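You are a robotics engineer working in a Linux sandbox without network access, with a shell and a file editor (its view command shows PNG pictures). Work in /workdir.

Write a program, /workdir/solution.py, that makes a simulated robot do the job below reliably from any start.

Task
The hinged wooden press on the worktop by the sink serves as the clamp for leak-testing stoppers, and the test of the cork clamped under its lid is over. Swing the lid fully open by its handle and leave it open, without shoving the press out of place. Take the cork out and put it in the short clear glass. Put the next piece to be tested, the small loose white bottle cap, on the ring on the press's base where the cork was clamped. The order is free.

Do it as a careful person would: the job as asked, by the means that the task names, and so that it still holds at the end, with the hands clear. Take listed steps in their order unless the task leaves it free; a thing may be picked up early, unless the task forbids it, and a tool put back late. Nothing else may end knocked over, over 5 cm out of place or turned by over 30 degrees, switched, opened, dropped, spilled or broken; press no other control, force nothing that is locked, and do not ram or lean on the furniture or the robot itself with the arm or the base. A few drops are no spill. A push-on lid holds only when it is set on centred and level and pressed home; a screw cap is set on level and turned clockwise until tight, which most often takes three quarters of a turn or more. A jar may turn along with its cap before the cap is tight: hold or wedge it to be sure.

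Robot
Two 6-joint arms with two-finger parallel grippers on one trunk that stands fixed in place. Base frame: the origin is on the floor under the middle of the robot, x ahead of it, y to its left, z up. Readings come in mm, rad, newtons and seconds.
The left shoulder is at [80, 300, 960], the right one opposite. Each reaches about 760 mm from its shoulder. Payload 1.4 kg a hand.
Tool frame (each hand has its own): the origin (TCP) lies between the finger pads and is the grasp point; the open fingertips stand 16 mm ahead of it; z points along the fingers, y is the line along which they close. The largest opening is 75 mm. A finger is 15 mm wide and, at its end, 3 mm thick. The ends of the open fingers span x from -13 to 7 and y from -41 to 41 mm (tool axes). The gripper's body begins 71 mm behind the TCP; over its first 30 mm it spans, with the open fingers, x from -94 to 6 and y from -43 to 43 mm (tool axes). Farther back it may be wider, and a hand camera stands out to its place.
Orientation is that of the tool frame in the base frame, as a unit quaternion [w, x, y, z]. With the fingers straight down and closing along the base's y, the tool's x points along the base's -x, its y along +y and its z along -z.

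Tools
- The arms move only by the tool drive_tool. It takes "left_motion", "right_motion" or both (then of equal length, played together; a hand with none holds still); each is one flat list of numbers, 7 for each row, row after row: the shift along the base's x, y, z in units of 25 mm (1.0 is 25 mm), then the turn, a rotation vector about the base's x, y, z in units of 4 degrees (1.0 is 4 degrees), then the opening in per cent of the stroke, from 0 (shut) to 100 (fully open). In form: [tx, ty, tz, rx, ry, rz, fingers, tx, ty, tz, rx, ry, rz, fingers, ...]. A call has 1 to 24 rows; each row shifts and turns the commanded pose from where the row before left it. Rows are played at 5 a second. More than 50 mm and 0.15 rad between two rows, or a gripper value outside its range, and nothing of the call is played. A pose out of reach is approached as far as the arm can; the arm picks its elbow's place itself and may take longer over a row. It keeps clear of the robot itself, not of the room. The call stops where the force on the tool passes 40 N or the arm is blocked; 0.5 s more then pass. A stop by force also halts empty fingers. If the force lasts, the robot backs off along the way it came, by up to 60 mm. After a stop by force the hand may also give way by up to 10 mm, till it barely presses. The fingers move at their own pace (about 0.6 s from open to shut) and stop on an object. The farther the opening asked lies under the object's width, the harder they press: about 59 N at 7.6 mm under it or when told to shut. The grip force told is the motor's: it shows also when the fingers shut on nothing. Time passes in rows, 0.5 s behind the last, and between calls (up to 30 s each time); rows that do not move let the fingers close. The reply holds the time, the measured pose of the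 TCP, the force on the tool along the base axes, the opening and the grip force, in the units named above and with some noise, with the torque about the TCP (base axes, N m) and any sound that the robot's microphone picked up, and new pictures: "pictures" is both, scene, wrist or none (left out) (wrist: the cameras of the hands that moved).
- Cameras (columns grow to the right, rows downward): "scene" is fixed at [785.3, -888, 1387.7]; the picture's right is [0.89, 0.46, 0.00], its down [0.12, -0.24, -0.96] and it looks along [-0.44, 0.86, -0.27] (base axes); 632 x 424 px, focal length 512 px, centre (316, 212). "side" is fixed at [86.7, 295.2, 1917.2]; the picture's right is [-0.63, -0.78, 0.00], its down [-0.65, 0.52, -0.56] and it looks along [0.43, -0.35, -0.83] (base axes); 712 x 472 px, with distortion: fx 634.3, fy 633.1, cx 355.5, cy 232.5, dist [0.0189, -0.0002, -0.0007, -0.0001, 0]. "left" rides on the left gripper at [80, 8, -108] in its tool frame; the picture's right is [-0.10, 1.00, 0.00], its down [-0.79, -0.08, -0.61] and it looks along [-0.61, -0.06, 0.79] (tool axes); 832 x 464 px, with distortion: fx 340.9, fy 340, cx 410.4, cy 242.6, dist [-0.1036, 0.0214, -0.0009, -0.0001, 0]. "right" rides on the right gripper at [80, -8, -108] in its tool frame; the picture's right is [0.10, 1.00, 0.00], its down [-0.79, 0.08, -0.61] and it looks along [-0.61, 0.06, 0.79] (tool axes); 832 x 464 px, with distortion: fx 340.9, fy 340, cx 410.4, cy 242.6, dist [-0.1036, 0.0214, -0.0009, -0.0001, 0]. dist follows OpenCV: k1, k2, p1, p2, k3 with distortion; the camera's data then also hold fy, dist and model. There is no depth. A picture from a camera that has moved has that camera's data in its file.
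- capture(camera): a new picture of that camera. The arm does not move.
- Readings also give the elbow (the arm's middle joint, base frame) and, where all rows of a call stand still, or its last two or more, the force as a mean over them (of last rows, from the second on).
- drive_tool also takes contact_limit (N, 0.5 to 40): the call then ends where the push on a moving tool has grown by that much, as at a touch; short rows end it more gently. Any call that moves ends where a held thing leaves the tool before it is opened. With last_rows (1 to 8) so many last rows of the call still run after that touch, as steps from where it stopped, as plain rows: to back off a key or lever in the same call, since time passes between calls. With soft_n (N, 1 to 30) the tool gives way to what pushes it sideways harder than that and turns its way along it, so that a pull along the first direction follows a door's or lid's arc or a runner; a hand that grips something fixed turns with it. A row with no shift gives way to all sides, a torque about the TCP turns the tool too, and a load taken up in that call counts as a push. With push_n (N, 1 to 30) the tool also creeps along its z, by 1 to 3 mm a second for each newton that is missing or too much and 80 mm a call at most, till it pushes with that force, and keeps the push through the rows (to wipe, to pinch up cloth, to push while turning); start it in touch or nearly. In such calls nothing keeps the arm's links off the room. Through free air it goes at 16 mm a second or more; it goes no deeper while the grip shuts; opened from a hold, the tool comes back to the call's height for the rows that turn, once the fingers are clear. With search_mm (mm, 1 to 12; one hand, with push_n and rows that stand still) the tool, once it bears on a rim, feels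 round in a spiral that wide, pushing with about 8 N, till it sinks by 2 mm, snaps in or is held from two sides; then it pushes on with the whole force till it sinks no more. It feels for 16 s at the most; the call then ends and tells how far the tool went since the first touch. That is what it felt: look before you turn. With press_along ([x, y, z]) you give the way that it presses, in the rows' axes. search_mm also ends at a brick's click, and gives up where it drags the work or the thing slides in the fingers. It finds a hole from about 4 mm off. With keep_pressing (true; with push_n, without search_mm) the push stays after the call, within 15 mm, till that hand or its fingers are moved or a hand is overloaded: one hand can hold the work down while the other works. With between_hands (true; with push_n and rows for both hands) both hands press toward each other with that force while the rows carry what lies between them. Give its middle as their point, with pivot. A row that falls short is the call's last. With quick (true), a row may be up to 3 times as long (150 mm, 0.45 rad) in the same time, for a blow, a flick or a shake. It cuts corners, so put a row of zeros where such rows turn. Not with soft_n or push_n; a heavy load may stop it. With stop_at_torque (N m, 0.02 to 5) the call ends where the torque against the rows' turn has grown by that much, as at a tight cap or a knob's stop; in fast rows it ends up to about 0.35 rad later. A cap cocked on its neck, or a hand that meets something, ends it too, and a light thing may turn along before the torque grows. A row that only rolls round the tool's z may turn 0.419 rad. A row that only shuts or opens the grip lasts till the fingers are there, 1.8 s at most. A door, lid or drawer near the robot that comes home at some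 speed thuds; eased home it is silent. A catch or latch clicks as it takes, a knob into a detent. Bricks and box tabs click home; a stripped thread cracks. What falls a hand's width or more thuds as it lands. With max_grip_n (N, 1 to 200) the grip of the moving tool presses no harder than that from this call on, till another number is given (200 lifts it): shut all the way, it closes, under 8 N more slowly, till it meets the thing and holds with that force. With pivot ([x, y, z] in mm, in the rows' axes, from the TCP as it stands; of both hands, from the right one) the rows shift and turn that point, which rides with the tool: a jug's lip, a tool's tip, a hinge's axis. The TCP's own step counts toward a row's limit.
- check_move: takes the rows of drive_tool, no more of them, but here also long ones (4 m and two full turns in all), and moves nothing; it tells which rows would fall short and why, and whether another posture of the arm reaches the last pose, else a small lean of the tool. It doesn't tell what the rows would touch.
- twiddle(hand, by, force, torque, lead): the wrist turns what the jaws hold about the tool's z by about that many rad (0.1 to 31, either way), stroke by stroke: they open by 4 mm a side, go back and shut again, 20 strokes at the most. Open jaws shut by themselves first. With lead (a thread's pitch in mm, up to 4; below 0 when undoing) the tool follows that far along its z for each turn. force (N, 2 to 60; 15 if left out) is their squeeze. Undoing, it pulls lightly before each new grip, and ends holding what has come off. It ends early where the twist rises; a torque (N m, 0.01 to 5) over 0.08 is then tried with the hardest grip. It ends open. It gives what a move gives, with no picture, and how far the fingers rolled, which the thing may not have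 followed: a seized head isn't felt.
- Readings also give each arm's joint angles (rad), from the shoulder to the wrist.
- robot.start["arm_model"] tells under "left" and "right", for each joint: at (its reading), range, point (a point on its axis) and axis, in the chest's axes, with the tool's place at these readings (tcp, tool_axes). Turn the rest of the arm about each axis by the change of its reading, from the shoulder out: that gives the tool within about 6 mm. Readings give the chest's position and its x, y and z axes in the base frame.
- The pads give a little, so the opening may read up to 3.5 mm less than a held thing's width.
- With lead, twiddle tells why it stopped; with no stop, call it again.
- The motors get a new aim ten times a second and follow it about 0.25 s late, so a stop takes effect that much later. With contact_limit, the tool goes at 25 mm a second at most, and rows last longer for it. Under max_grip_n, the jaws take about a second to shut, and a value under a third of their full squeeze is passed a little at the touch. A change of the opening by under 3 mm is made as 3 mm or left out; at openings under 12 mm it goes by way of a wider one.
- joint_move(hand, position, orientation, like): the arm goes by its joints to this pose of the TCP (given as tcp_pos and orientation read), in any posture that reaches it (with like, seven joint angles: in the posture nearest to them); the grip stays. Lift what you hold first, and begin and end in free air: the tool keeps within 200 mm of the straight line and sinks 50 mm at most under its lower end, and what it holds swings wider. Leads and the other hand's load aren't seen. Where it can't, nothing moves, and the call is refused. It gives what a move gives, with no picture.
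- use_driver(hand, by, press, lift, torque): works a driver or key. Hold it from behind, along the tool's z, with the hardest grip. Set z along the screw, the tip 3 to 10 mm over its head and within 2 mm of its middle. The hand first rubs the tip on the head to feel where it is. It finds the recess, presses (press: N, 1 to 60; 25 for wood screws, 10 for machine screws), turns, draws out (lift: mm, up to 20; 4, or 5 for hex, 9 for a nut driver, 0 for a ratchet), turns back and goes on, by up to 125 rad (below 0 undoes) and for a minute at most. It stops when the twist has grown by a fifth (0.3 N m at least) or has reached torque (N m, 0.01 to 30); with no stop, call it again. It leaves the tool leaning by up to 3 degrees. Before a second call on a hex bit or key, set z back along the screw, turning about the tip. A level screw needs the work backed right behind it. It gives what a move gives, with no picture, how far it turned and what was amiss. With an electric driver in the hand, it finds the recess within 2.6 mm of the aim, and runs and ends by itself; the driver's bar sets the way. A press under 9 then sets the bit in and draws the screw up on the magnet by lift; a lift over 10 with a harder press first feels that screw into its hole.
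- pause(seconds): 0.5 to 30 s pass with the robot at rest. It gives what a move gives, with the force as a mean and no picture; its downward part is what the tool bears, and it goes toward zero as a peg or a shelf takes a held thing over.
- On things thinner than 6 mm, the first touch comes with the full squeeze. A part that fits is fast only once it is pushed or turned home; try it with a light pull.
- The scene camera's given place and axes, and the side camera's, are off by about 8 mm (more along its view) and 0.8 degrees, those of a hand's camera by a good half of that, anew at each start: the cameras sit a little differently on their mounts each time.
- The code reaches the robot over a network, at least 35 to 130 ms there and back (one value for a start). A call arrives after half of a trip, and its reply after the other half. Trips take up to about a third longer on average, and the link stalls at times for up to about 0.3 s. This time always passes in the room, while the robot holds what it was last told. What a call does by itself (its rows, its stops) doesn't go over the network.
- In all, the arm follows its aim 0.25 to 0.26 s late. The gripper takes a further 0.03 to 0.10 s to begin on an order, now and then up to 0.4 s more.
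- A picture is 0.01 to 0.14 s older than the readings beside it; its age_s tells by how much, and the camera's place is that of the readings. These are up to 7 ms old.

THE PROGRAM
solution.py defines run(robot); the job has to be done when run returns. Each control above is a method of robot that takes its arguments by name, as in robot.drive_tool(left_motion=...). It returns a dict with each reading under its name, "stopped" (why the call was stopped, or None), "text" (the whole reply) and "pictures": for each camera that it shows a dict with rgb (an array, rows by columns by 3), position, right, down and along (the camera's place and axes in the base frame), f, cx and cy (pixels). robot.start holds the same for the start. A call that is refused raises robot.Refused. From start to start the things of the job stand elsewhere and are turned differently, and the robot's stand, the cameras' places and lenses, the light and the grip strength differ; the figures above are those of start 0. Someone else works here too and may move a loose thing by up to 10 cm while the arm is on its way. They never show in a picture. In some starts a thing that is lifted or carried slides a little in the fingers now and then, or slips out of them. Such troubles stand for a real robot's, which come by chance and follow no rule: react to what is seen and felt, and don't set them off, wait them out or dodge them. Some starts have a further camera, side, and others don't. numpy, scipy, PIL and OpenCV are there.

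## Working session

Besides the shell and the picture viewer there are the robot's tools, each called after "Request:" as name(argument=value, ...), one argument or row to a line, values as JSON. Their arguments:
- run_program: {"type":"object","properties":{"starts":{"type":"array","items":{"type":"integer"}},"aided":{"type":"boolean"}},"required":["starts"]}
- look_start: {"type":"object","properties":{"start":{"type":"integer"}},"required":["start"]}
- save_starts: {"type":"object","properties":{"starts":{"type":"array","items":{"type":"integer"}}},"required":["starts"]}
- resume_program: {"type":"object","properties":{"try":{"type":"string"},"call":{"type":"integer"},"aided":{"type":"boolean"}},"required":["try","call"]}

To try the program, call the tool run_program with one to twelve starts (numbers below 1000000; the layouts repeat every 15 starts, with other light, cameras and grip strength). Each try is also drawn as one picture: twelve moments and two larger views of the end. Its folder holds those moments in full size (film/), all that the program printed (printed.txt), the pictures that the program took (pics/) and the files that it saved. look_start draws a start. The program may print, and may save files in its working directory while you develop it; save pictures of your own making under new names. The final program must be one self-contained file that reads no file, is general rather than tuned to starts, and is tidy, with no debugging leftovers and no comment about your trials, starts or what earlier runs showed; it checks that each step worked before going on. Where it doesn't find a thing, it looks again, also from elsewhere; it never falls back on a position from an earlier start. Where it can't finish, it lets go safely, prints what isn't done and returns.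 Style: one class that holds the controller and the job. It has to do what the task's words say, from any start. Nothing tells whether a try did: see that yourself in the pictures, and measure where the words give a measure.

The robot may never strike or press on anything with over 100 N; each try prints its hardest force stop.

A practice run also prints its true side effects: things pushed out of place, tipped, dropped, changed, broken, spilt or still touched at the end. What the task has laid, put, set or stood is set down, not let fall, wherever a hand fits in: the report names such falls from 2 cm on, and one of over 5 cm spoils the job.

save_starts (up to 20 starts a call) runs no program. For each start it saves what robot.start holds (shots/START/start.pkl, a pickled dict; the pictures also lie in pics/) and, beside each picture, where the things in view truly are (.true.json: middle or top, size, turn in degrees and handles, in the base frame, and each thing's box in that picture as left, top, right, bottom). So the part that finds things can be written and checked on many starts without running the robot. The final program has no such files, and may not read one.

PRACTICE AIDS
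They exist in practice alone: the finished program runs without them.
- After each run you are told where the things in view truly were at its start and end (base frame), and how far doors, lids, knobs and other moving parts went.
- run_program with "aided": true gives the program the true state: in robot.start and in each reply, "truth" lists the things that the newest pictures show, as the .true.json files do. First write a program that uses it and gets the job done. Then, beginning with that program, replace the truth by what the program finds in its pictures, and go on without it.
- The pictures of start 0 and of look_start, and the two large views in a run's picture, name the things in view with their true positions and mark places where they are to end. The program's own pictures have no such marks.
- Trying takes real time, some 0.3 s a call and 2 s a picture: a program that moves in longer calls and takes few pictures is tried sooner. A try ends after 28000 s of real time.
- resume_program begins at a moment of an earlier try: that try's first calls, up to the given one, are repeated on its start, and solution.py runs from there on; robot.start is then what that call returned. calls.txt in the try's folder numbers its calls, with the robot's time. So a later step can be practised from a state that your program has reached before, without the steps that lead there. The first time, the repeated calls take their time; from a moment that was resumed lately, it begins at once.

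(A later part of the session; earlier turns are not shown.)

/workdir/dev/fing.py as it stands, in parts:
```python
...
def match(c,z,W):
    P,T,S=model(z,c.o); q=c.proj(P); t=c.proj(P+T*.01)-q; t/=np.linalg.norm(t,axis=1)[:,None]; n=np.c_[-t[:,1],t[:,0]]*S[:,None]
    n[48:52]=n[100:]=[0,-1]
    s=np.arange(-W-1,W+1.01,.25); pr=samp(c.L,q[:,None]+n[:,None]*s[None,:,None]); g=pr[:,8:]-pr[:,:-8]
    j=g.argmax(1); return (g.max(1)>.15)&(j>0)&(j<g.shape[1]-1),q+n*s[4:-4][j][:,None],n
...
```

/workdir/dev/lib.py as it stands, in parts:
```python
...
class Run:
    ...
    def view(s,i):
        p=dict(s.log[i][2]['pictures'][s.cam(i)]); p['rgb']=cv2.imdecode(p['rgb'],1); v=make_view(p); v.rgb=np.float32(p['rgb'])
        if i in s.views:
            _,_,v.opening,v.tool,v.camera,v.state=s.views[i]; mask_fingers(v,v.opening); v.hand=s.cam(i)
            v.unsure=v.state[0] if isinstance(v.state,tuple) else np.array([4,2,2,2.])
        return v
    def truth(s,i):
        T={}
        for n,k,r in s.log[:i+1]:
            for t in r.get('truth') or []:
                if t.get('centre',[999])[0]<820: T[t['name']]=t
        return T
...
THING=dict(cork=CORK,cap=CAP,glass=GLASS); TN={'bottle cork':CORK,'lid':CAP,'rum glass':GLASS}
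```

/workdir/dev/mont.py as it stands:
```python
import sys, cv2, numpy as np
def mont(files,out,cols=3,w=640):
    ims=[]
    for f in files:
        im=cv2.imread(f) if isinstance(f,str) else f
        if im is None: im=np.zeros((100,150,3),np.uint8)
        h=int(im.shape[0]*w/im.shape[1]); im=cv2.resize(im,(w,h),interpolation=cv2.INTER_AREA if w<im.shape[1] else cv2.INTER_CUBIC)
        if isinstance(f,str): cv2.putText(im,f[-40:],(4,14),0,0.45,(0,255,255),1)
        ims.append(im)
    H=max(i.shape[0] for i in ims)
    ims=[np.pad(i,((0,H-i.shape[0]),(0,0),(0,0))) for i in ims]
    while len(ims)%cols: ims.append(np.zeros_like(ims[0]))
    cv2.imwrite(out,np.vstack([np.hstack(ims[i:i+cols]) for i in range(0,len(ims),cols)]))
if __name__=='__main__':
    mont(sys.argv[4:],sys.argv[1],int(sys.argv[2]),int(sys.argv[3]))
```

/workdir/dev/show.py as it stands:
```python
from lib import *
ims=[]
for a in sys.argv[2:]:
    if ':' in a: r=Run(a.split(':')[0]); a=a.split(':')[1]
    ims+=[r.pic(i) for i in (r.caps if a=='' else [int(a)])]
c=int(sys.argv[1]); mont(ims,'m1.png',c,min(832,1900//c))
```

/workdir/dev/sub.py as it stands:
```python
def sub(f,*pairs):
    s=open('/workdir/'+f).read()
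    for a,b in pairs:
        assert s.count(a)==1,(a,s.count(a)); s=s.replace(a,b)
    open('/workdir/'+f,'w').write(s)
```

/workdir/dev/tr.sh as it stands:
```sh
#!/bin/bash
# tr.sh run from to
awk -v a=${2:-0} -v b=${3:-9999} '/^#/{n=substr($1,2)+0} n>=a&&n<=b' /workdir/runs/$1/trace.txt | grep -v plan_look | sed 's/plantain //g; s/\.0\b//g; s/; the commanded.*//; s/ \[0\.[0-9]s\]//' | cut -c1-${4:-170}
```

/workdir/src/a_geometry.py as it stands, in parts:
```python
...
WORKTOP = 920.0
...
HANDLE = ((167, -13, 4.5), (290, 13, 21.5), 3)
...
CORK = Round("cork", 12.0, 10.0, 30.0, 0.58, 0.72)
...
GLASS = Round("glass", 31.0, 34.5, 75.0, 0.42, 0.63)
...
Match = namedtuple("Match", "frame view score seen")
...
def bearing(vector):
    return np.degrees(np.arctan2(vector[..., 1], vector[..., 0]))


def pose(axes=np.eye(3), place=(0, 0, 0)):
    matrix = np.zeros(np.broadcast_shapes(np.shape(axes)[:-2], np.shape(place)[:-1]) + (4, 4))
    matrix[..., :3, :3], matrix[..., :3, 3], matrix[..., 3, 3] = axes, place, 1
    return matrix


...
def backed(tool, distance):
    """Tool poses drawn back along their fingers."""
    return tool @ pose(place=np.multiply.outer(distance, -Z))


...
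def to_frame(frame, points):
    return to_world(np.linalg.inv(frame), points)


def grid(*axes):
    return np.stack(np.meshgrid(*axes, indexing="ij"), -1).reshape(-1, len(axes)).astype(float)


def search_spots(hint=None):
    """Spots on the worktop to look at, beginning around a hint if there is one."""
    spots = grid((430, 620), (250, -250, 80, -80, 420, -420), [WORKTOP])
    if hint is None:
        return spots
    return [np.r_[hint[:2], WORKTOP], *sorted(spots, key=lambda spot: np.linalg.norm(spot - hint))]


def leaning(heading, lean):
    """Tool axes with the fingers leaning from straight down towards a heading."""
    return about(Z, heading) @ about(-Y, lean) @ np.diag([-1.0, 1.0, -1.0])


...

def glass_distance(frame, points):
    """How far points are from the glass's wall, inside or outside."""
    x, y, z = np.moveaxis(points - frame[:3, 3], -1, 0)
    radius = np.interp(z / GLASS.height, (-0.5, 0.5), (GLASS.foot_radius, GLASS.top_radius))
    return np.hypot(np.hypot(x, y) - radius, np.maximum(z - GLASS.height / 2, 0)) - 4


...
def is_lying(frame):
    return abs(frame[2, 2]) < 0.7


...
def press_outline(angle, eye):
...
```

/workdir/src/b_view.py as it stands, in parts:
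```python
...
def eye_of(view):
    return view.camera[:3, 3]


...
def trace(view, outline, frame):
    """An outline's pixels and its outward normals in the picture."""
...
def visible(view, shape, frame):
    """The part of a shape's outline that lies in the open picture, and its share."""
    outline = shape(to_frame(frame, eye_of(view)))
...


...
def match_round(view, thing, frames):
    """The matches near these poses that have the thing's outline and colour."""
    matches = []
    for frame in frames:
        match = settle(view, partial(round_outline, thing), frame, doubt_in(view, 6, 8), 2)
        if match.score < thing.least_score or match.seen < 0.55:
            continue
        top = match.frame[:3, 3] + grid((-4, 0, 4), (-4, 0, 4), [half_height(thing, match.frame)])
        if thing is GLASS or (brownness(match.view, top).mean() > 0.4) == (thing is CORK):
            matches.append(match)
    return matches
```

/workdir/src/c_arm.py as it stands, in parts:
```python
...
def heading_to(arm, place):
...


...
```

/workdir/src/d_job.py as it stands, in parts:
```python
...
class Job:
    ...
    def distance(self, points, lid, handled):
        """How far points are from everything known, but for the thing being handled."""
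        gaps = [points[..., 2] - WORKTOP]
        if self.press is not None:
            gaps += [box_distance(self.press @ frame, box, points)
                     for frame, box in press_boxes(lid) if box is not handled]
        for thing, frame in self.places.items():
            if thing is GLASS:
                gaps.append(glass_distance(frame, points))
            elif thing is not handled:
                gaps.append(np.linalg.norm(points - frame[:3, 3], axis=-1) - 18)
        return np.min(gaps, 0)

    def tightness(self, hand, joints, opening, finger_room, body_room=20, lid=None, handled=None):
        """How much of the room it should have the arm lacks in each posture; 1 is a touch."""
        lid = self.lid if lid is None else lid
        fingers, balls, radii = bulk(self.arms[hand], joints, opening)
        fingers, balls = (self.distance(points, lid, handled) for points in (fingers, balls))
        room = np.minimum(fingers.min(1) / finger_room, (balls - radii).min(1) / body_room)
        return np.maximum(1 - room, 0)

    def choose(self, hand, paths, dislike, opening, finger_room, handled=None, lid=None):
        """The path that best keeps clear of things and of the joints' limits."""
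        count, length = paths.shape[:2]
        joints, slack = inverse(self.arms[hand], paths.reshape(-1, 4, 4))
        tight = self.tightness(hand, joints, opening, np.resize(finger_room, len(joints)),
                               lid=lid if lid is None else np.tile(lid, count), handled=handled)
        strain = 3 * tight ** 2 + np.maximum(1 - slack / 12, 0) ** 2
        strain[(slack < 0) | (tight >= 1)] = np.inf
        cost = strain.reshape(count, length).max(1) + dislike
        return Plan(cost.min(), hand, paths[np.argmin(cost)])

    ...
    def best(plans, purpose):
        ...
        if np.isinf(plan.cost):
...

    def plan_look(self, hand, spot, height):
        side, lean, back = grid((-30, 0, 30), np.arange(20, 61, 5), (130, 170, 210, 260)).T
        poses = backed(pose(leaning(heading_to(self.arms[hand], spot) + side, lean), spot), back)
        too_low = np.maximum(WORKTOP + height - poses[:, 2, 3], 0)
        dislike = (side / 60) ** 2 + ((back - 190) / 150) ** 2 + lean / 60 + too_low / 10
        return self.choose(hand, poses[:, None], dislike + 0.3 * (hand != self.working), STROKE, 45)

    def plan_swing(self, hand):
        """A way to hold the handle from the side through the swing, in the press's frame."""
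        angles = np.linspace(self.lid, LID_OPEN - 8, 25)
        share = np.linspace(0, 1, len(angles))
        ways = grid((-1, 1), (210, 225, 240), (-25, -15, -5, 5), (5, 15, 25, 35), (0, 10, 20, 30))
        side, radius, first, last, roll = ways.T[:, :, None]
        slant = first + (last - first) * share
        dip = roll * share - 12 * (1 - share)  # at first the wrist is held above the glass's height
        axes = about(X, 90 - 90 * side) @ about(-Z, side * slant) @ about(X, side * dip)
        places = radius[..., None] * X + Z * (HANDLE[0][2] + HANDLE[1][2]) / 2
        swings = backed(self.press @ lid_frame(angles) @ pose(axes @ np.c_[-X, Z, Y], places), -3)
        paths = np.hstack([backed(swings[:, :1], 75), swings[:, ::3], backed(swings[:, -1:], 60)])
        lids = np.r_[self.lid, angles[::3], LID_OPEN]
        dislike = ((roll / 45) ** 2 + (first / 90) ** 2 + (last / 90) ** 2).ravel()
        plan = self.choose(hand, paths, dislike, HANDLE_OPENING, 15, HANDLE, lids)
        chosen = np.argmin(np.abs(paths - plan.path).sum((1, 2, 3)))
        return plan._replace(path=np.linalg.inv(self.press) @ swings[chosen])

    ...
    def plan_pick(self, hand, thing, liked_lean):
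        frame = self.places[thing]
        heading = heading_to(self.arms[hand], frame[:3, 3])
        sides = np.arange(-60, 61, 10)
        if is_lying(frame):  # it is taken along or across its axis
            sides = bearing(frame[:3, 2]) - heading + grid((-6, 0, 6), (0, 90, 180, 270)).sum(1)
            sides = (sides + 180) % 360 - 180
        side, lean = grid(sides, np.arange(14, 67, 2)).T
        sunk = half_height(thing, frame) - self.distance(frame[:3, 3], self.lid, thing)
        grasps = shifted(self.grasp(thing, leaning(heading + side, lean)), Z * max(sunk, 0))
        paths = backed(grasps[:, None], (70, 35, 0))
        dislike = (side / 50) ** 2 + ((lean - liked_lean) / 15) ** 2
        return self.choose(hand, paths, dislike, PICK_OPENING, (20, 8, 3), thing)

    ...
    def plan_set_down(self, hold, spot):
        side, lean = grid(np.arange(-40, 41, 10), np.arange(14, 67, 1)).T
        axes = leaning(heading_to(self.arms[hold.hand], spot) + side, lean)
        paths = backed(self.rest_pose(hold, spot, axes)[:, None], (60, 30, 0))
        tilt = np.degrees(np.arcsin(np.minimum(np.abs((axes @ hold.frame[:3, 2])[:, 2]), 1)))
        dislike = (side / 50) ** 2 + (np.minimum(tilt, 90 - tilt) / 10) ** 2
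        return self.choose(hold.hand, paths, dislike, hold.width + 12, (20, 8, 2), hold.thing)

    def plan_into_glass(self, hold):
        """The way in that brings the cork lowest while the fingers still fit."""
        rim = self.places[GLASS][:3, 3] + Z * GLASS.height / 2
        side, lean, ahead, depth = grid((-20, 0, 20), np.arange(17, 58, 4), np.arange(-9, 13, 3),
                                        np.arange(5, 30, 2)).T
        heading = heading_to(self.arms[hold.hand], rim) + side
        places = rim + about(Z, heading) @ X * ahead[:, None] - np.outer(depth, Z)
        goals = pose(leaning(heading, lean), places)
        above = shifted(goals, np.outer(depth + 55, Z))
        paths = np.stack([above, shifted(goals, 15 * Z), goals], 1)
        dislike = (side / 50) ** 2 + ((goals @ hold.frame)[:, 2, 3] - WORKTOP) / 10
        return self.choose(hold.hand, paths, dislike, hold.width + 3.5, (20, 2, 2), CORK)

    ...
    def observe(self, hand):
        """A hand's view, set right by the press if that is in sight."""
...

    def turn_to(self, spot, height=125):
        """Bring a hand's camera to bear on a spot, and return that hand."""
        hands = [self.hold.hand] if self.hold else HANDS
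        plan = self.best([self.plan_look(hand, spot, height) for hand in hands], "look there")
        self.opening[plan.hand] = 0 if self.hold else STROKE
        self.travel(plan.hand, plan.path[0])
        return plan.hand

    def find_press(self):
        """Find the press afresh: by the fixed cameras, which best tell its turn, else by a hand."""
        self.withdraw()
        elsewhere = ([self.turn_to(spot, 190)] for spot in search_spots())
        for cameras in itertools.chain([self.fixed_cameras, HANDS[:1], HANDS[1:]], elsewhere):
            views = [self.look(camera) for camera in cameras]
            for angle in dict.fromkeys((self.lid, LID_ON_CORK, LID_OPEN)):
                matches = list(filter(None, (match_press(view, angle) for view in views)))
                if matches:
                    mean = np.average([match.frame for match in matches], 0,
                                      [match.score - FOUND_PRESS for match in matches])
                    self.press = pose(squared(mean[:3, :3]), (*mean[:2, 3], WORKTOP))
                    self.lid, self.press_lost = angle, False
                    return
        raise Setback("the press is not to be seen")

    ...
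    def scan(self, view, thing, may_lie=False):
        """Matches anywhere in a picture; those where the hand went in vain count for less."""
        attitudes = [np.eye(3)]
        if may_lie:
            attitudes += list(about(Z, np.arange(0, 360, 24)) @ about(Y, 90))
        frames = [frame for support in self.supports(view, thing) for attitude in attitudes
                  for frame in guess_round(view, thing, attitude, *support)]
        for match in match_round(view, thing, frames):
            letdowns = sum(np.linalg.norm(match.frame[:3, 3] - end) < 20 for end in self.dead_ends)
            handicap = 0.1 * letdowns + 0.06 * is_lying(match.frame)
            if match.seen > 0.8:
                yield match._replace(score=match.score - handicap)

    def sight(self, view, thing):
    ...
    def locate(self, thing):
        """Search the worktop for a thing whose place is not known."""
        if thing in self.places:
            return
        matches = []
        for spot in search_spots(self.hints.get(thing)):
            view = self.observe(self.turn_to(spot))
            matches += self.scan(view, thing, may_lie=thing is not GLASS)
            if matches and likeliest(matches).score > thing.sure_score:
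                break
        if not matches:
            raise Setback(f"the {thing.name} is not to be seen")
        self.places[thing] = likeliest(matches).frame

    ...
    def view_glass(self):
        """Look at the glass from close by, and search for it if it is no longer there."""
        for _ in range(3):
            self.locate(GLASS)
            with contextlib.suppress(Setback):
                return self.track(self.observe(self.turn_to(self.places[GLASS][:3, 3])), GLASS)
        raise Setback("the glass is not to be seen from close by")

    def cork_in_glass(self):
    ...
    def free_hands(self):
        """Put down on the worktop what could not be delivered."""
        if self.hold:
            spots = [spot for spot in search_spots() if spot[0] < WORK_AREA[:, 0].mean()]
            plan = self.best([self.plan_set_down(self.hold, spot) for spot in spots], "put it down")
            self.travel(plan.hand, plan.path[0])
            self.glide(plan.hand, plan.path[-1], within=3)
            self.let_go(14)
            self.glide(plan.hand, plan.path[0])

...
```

View /workdir/dev/m1.png

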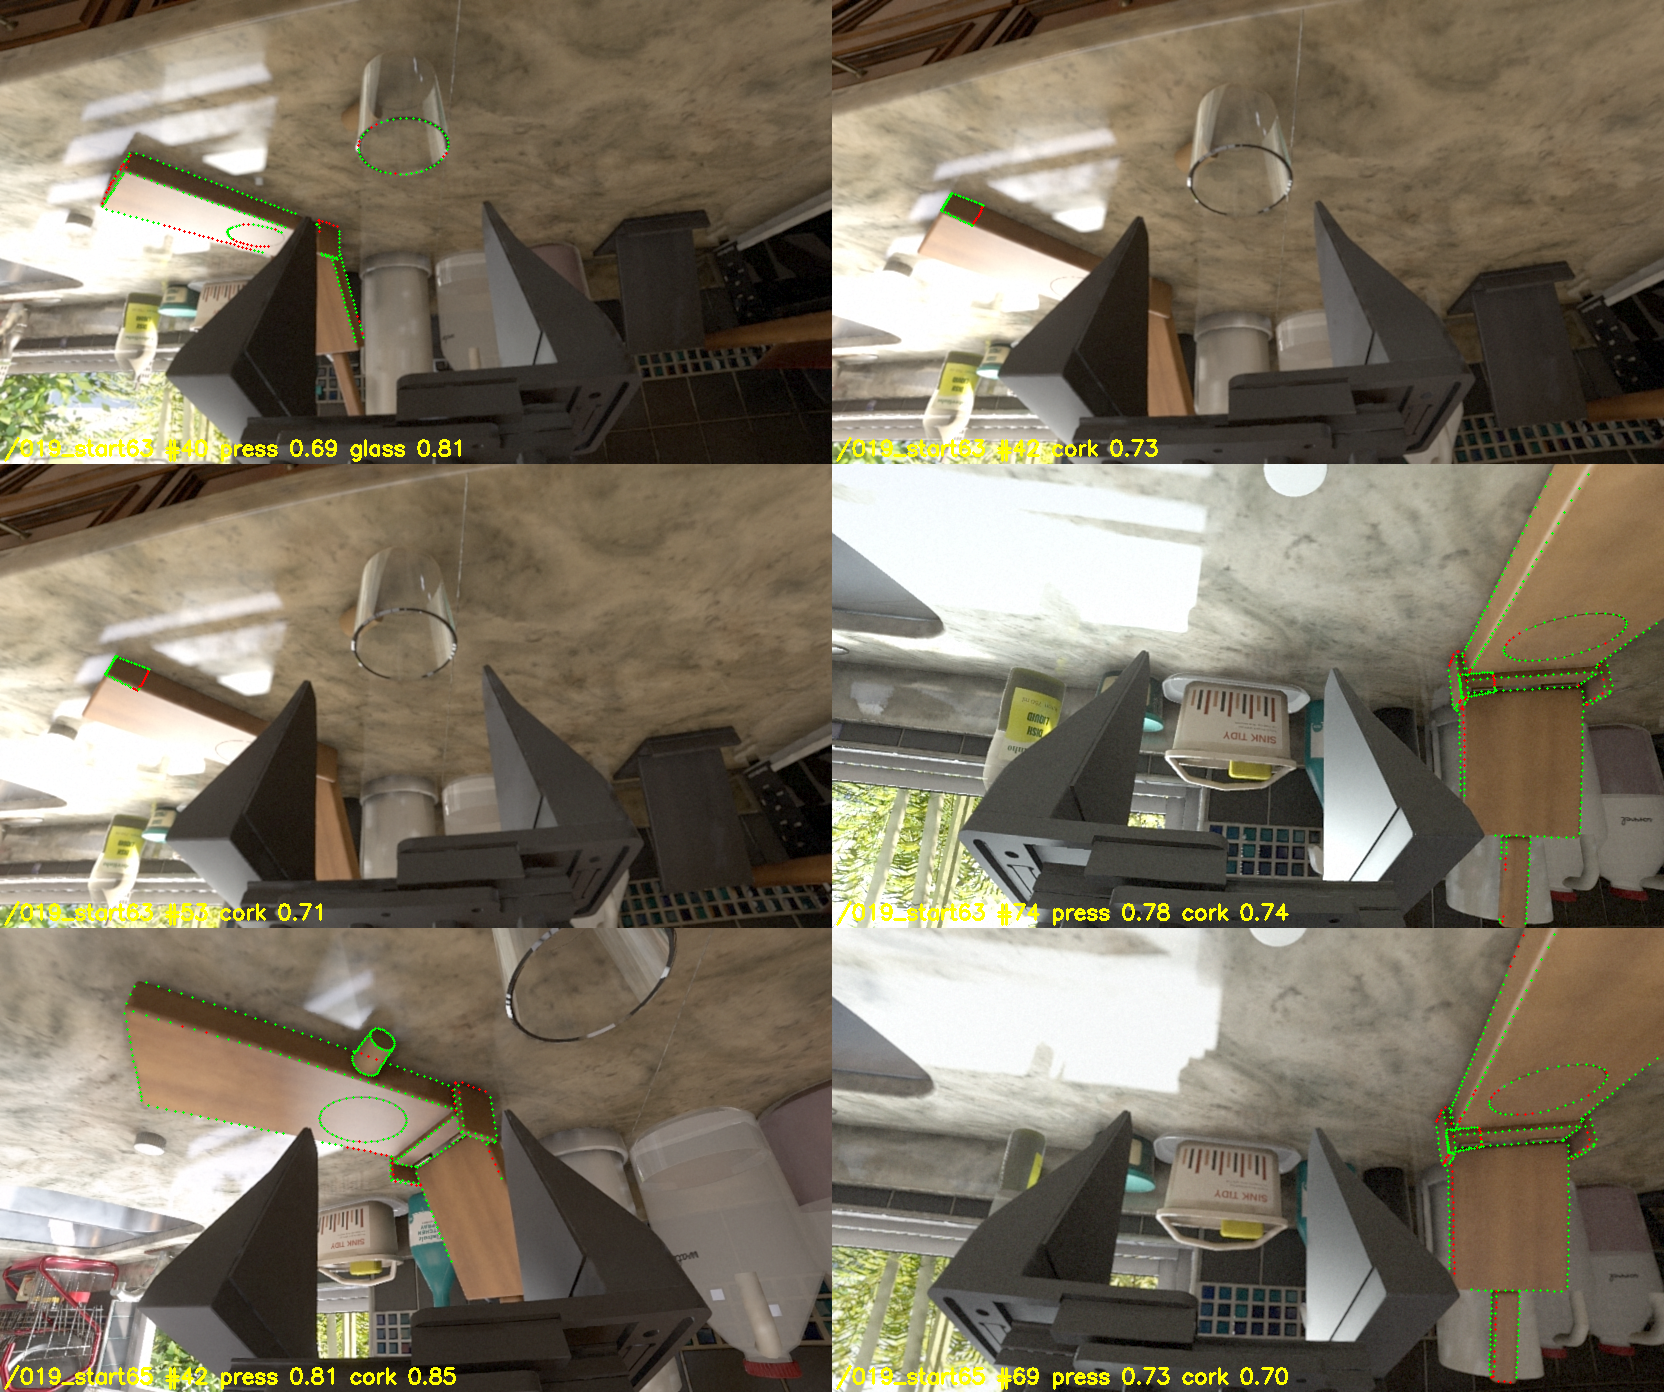

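```bash
cd /workdir/dev; python3 show.py 3 019_start63:55 57 59 61 63 65 67 69 72
```

```text
(no output)
```

View /workdir/dev/m1.png

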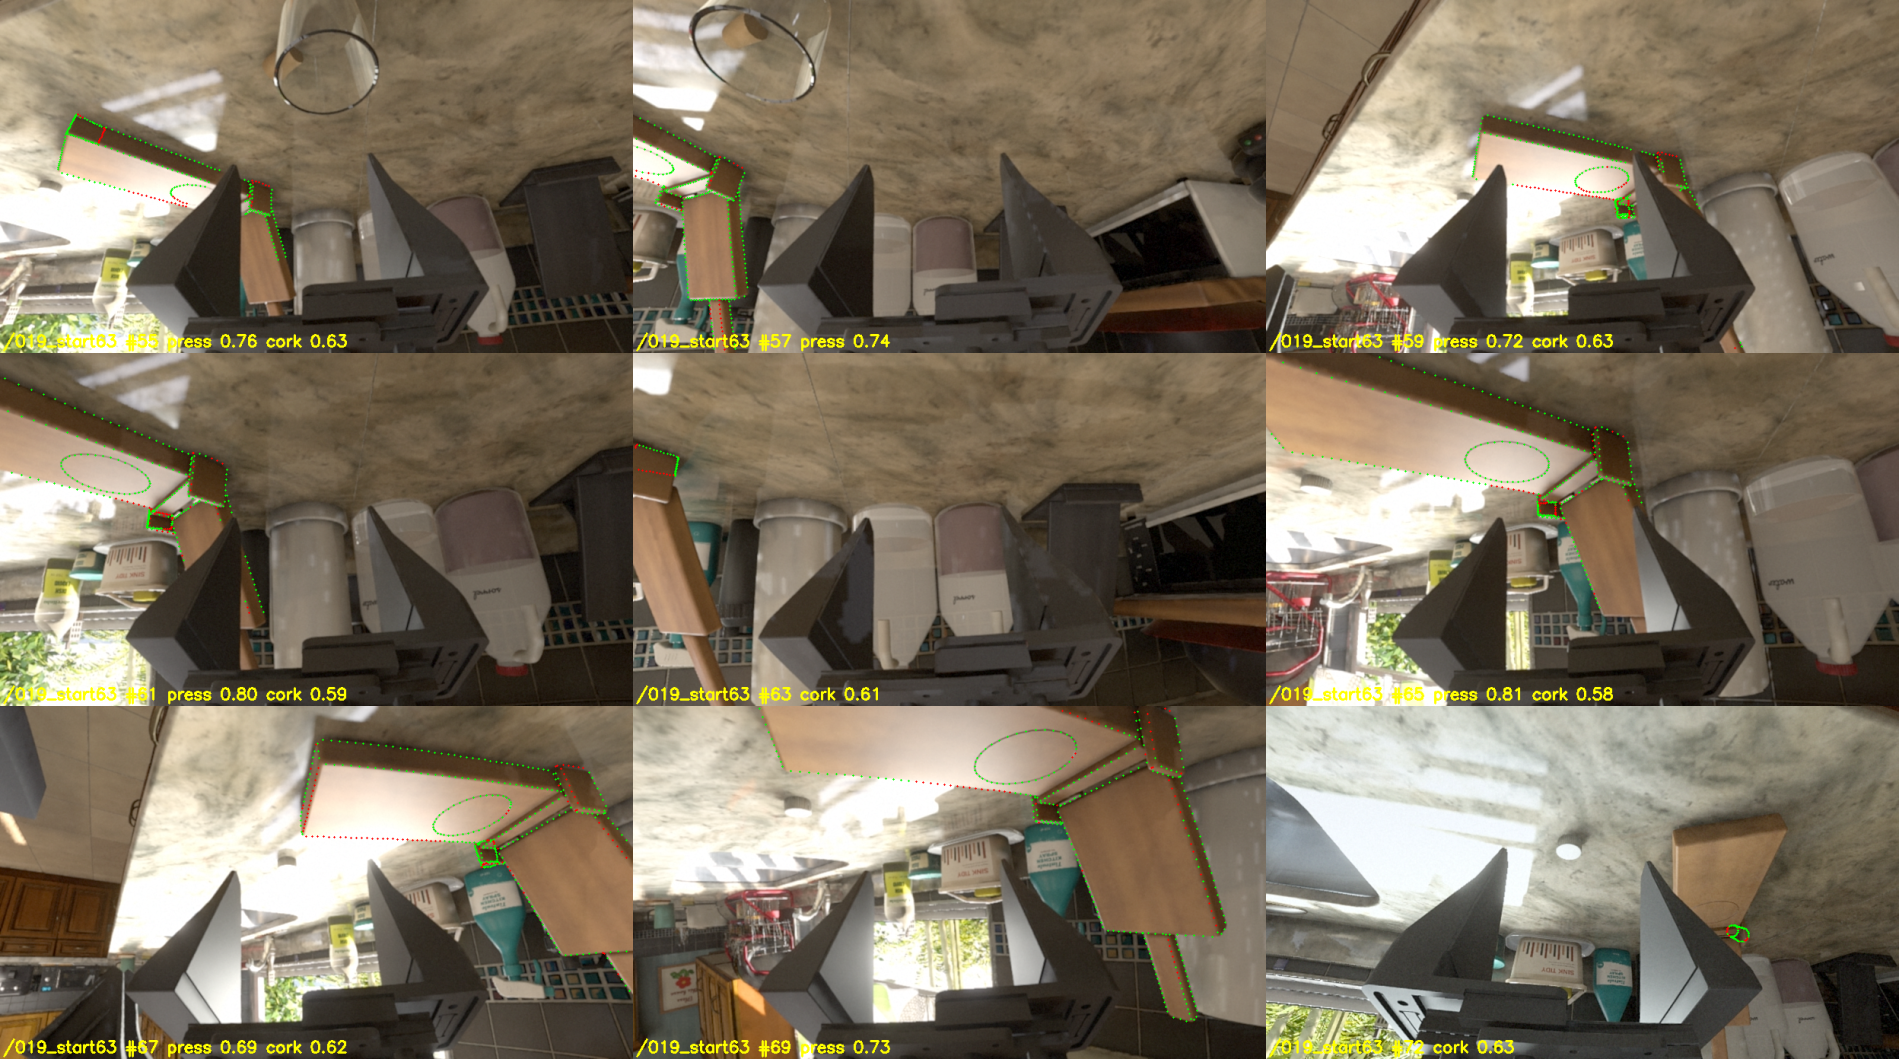

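```bash
cd /workdir/dev; cat > t26.py <<'EOF'
from lib import *
def shared(view, match, thing, press, angle, tol):
    outline, _ = visible(match.view, partial(round_outline, thing), match.frame)
    pixels, normals = trace(match.view, outline, match.frame)
    edges, across = trace(view, press_outline(angle, to_frame(press, eye_of(view))), press)
    gaps = pixels[:, None] - edges
    near = (np.abs(np.sum(gaps * across, -1)) < tol) & (np.linalg.norm(gaps, axis=-1) < 14)
    return np.mean(np.any(near & (np.abs(normals @ across.T) > 0.9), 1))
rows=[]
for d in sorted(sum([glob.glob(f'/workdir/runs/{a}*') for a in sys.argv[1:]],[])):
    name=d.split('/')[-1]; R=Run(name); done=set()
    for i,kind,extra,f,c,sc in R.ev:
        if kind not in('cork','cap') or i not in R.views or (i,kind) in done: continue
        done.add((i,kind)); st=R.views[i][5]
        if st[4] or st[1] is None: continue
        T=R.truth(i); tn='bottle cork' if kind=='cork' else 'lid'
        if tn not in T: continue
        off=st[1][:3,3]-(677,56+50*(int(name.split('start')[1])%15==12),920)
        true=np.linalg.norm(f[:3,3]-off-T[tn]['centre'])<18
        v=R.view(i); w=copy.copy(v); w.camera=c
        rows.append((true,sc,*[shared(v,Match(f,w,sc,1),THING[kind],st[1],st[2],t) for t in (4,7)],kind,name,i))
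pickle.dump(rows,open('t26.pkl','wb'))
for kind in('cork','cap'):
  for y in (True,False):
    r=[x for x in rows if x[0]==y and x[4]==kind]
    if not r: continue
    a=np.array([x[1:4] for x in r]); print(kind,y,len(r)); print(np.percentile(a,(0,5,25,50,75,95,100),axis=0).T*100)
    print([(x[5],x[6],round(x[1],2),round(x[3],2)) for x in sorted(r,key=lambda x:(x[1]-.5*x[3])*(1 if y else -1))[:6]])
EOF
OMP_NUM_THREADS=1 python3 t26.py 016 017 019 2>&1 | sed 's/np.float64//g'
```

```text
cork True 201
[[52.9 64.4 83.7 89.2 91.3 93.8 95. ]
 [ 0.   0.   0.   0.   6.9 12.7 23.9]
 [ 0.   0.   0.   7.  12.5 18.1 31. ]]
[('019_start65', 123, (0.55), (0.14)), ('019_start65', 121, (0.54), (0.07)), ('019_start65', 138, (0.55), (0.04)), ('019_start65', 140, (0.53), (0.0)), ('019_start63', 159, (0.58), (0.0)), ('019_start68', 58, (0.58), (0.0))]
cork False 91
[[42.  49.4 55.4 58.8 63.4 71.8 79.3]
 [ 4.2 22.2 39.6 59.2 71.1 78.2 87.5]
 [18.1 37.8 59.4 69.  77.8 81.2 91.7]]
[('016_start40', 47, (0.62), (0.21)), ('019_start68', 150, (0.7), (0.48)), ('019_start65', 144, (0.53), (0.18)), ('019_start65', 106, (0.65), (0.46)), ('019_start65', 131, (0.75), (0.67)), ('019_start65', 62, (0.62), (0.4))]
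cap True 283
[[64.6 70.6 76.4 81.2 86.5 92.1 94. ]
 [ 0.   0.   0.   0.   8.5 23.7 42.4]
 [ 0.   0.   0.   0.  17.9 38.6 49.2]]
[('016_start37', 70, (0.71), (0.42)), ('016_start37', 72, (0.71), (0.42)), ('016_start39', 90, (0.76), (0.47)), ('016_start41', 83, (0.76), (0.41)), ('019_start66', 96, (0.71), (0.29)), ('016_start37', 74, (0.78), (0.42))]
cap False 22
[[46.3 47.5 53.9 57.  67.8 80.1 80.8]
 [ 0.   0.   0.  25.4 60.6 69.3 78.3]
 [ 0.   0.   0.  55.1 61.5 69.4 88.3]]
[('017_start46', 86, (0.81), (0.0)), ('017_start50', 118, (0.8), (0.0)), ('017_start50', 116, (0.76), (0.0)), ('017_start50', 126, (0.71), (0.0)), ('017_start50', 124, (0.7), (0.0)), ('017_start50', 96, (0.69), (0.0))]
```

```bash
cd /workdir/dev; ./tr.sh 017_start50 88 135 170 | grep -v "sight_press\|plan_\|rows" | head -40; ./tr.sh 017_start46 84 90 170 | grep -v "sight_press\|plan_\|rows"; python3 show.py 3 017_start46:86 017_start50:96 116 118 124 126
```

```text
#94 capture left {'bottle cork': ([501, 206, 940], 93), 'rum glass': ([492, 206, 958], 0)}
    scan 1 glass none []
    sight glass #94 score 0.62 seen 1.00 at [494.5 200.3 956.8] up 1 yaw 139.3
    cork_in_glass True [1.0s]
#96 capture left 
    scan 16 cap #96 score 0.69 seen 1.00 at [540.1 221.  935.6] up 0 yaw -98.1 [0.69, 0.69, 0.67, 0.65] [13.1s]
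#99 capture right 
    scan 16 cap #99 score 0.82 seen 1.00 at [ 518.6 -257.2  925.5] up 1 yaw -175.9 [0.82, 0.78, 0.58, 0.55] [12.8s]
#101 capture right 
    sight cap #101 score 0.74 seen 1.00 at [ 520.2 -254.9  926. ] up 1 yaw -175.9
#103 capture right 
    sight cap #103 score 0.84 seen 1.00 at [ 519.6 -255.8  926.9] up 1 yaw -175.9
#105 capture right 
    sight cap #105 score 0.82 seen 1.00 at [ 518.6 -255.9  927.7] up 1 yaw -175.9
#108 capture right 
    sight cap #108 score 0.82 seen 1.00 at [ 517.4 -256.6  928.5] up 1 yaw -175.9 err [ 0.8  0.6 -1.8]
#116 capture right {'lid': ([608, -232, 928], 180)}
    scan 16 cap #116 score 0.76 seen 1.00 at [505.6 197.2 936. ] up 0 yaw -20.3 [0.76, 0.73, 0.7, 0.68] [12.0s]
#118 capture right 
    scan 16 cap #118 score 0.80 seen 1.00 at [513.5 226.7 935.3] up 0 yaw -19.9 [0.8, 0.77, 0.68, 0.66] [12.2s]
#120 capture right 
    scan 16 cap #120 score 0.64 seen 1.00 at [502.3 197.3 935.9] up 0 yaw -19.3 [0.64, 0.63, 0.62, 0.55] [11.8s]
#122 capture right 
    scan 16 cap #122 score 0.62 seen 0.70 at [490.5 183.6 938.2] up 0 yaw 171.8 [0.62, 0.6, 0.58, 0.57] [11.2s]
#124 capture right 
    scan 16 cap #124 score 0.70 seen 1.00 at [ 581.3 -265.2  935.6] up 0 yaw 90.4 [0.7, 0.69, 0.69, 0.66] [11.7s]
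#126 capture right 
    scan 16 cap #126 score 0.71 seen 0.87 at [ 571.2 -207.3  936.7] up 0 yaw -98.2 [0.71, 0.59, 0.56, 0.55] [11.3s]
#128 capture right 
    scan 1 cap #128 score 0.82 seen 1.00 at [ 614.3 -235.9  925.4] up 1 yaw 171.6 [0.82, 0.81, 0.73, 0.62]
    sight cap #128 score 0.82 seen 1.00 at [ 614.3 -235.9  925.4] up 1 yaw 171.6
#131 capture right 
    sight cap #131 score 0.72 seen 1.00 at [ 613.4 -235.2  924.2] up 1 yaw 171.6
#133 capture right 
    sight cap #133 score 0.73 seen 1.00 at [ 615.4 -234.6  923.8] up 1 yaw 171.6
#135 capture right 
    sight cap #135 score 0.75 seen 1.00 at [ 614.  -234.3  924.6] up 1 yaw 171.6
#86 capture right {'lid': ([540, -152, 928], 0)}
    scan 16 cap #86 score 0.81 seen 1.00 at [475.8 258.9 939.3] up 0 yaw -17.2 [0.81, 0.81, 0.68, 0.67] [12.5s]
#88 capture right 
    scan 16 cap #88 score 0.79 seen 1.00 at [ 537.5 -142.   925.6] up 1 yaw -168.1 [0.79, 0.66, 0.62, 0.62] [12.8s]
#90 capture right 
    sight cap #90 score 0.75 seen 1.00 at [ 538.2 -142.4  926.7] up 1 yaw -168.1
```

View /workdir/dev/m1.png

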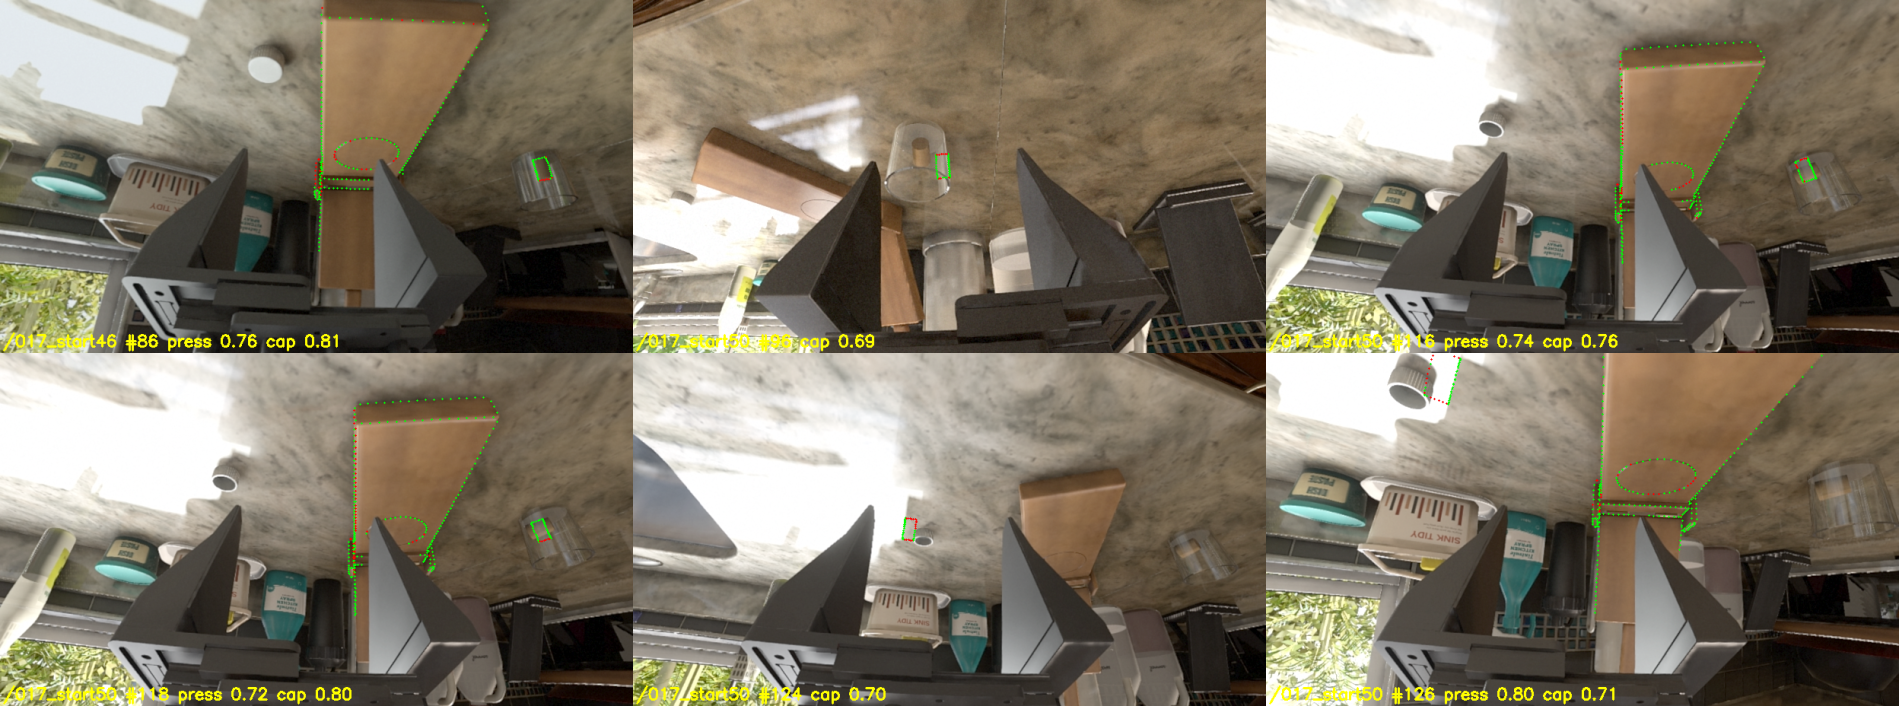

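```bash
cd /workdir/dev; python3 - <<'EOF'
from sub import sub
sub('src/a_geometry.py',
('''    """Spots on the worktop to look at, beginning around a hint if there is one."""
    spots = grid((430, 620), (250, -250, 80, -80, 420, -420), [WORKTOP])
    if hint is None:
        return spots
    return [np.r_[hint[:2], WORKTOP], *sorted(spots, key=lambda spot: np.linalg.norm(spot - hint))]
''','''    """Spots on the worktop to look at, each with a side to look from; a hint comes first."""
    spots = grid((430, 620), (250, -250, 80, -80, 420, -420), [WORKTOP])
    if hint is None:
        return [(spot, 0) for spot in spots]
    spots = sorted(spots, key=lambda spot: np.linalg.norm(spot - hint))
    return [(np.r_[hint[:2], WORKTOP], side) for side in (0, 70, -70)] + [(s, 0) for s in spots]
'''),
('''def glass_distance(frame, points):
    """How far points are from the glass's wall, inside or outside."""
''','''def glass_distance(frame, points, hollow):
    """How far points are from the glass, which is either hollow or solid."""
'''),
('''    return np.hypot(np.hypot(x, y) - radius, np.maximum(z - GLASS.height / 2, 0)) - 4
''','''    outside = np.maximum(np.hypot(x, y) - radius, -radius * hollow)
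    return np.hypot(outside, np.maximum(z - GLASS.height / 2, 0)) - 4
'''))
sub('src/b_view.py',
('''            matches.append(match)
    return matches
''','''            matches.append(match)
    return matches


def share_along(match, thing, edges, across):
    """The share of a matched outline that runs along other edges, given with their normals."""
    outline, _ = visible(match.view, partial(round_outline, thing), match.frame)
    pixels, normals = trace(match.view, outline, match.frame)
    gaps = pixels[:, None] - edges
    near = (np.abs(np.sum(gaps * across, -1)) < 5) & (np.linalg.norm(gaps, axis=-1) < 14)
    return np.mean(np.any(near & (np.abs(normals @ across.T) > 0.9), 1))
'''))
sub('src/d_job.py',
('''        """How far points are from everything known, but for the thing being handled."""''',
 '''        """How far points are from everything known, but for what is taken or reached into."""'''),
('if box is not handled]','if box not in handled]'),
('gaps.append(glass_distance(frame, points))','gaps.append(glass_distance(frame, points, hollow=GLASS in handled))'),
('elif thing is not handled:','elif thing not in handled:'),
('body_room=20, lid=None, handled=None):','body_room=20, lid=None, handled=()):'),
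('finger_room, handled=None, lid=None):','finger_room, handled=(), lid=None):'),
('HANDLE_OPENING, 15, HANDLE, lids)','HANDLE_OPENING, 15, [HANDLE], lids)'),
('self.distance(frame[:3, 3], self.lid, thing)','self.distance(frame[:3, 3], self.lid, [thing])'),
('PICK_OPENING, (20, 8, 3), thing)','PICK_OPENING, (20, 8, 3), [thing])'),
('(20, 8, 2), hold.thing)','(20, 8, 2), [hold.thing])'),
('(20, 2, 2), CORK)','(20, 2, 2), [CORK, GLASS])'),
('''    def plan_look(self, hand, spot, height):
        side, lean, back = grid((-30, 0, 30), np.arange(20, 61, 5), (130, 170, 210, 260)).T
        poses = backed(pose(leaning(heading_to(self.arms[hand], spot) + side, lean), spot), back)
''','''    def plan_look(self, hand, spot, aside, height):
        side, lean, back = grid((-30, 0, 30), np.arange(20, 61, 5), (130, 170, 210, 260)).T
        heading = heading_to(self.arms[hand], spot) + aside + side
        poses = backed(pose(leaning(heading, lean), spot), back)
'''),
('''        sides = np.arange(-60, 61, 10)
        if is_lying(frame):  # it is taken along or across its axis
            sides = bearing(frame[:3, 2]) - heading + grid((-6, 0, 6), (0, 90, 180, 270)).sum(1)
            sides = (sides + 180) % 360 - 180
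        side, lean = grid(sides, np.arange(14, 67, 2)).T
''','''        side, lean = grid(np.arange(-120, 121, 8), np.arange(14, 67, 2)).T
        # A lying thing is taken along or across its axis; the fingers set a small skew right.
        skew = is_lying(frame) * ((heading + side - bearing(frame[:3, 2]) + 45) % 90 - 45)
'''),
('''        dislike = (side / 50) ** 2 + ((lean - liked_lean) / 15) ** 2
''','''        dislike = (side / 50) ** 2 + ((lean - liked_lean) / 15) ** 2 + (skew / 12) ** 2
        dislike[np.abs(skew) > 28] = np.inf
'''),
('''    def turn_to(self, spot, height=125):''','''    def turn_to(self, spot, aside=0, height=125):'''),
('''        plan = self.best([self.plan_look(hand, spot, height) for hand in hands], "look there")
''','''        plans = [self.plan_look(hand, spot, aside, height) for hand in hands]
        plan = self.best(plans, "look there")
'''),
('([self.turn_to(spot, 190)] for spot in search_spots())','([self.turn_to(*spot, height=190)] for spot in search_spots())'),
('''            view = self.observe(self.turn_to(spot))
            matches += self.scan(view, thing, may_lie=thing is not GLASS)
''','''            with contextlib.suppress(Setback):
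                view = self.observe(self.turn_to(*spot))
                matches += self.scan(view, thing, may_lie=thing is not GLASS)
'''),
('''        """Matches anywhere in a picture; those where the hand went in vain count for less."""''',
 '''        """Matches anywhere in a picture, marked down for what makes them less likely."""'''),
('''        for match in match_round(view, thing, frames):
''','''        press = trace(view, press_outline(self.lid, to_frame(self.press, eye_of(view))), self.press)
        for match in match_round(view, thing, frames):
'''),
('''            handicap = 0.1 * letdowns + 0.06 * is_lying(match.frame)
            if match.seen > 0.8:
                yield match._replace(score=match.score - handicap)
''','''            borrowed = max(share_along(match, thing, *press) - 0.25, 0)
            score = match.score - 0.1 * letdowns - 0.06 * is_lying(match.frame) - borrowed
            if match.seen > 0.8 and score > thing.least_score:
                yield match._replace(score=score)
'''),
('''[spot for spot in search_spots() if''','''[spot for spot, _ in search_spots() if'''),
)
EOF
./build.sh; python3 lint.py; ./build.sh wrap drop
```

```text
unused globals ['run']
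unused methods []
unknown self attrs set()
unused methods ['__init__']
unknown self attrs set()
long []
```

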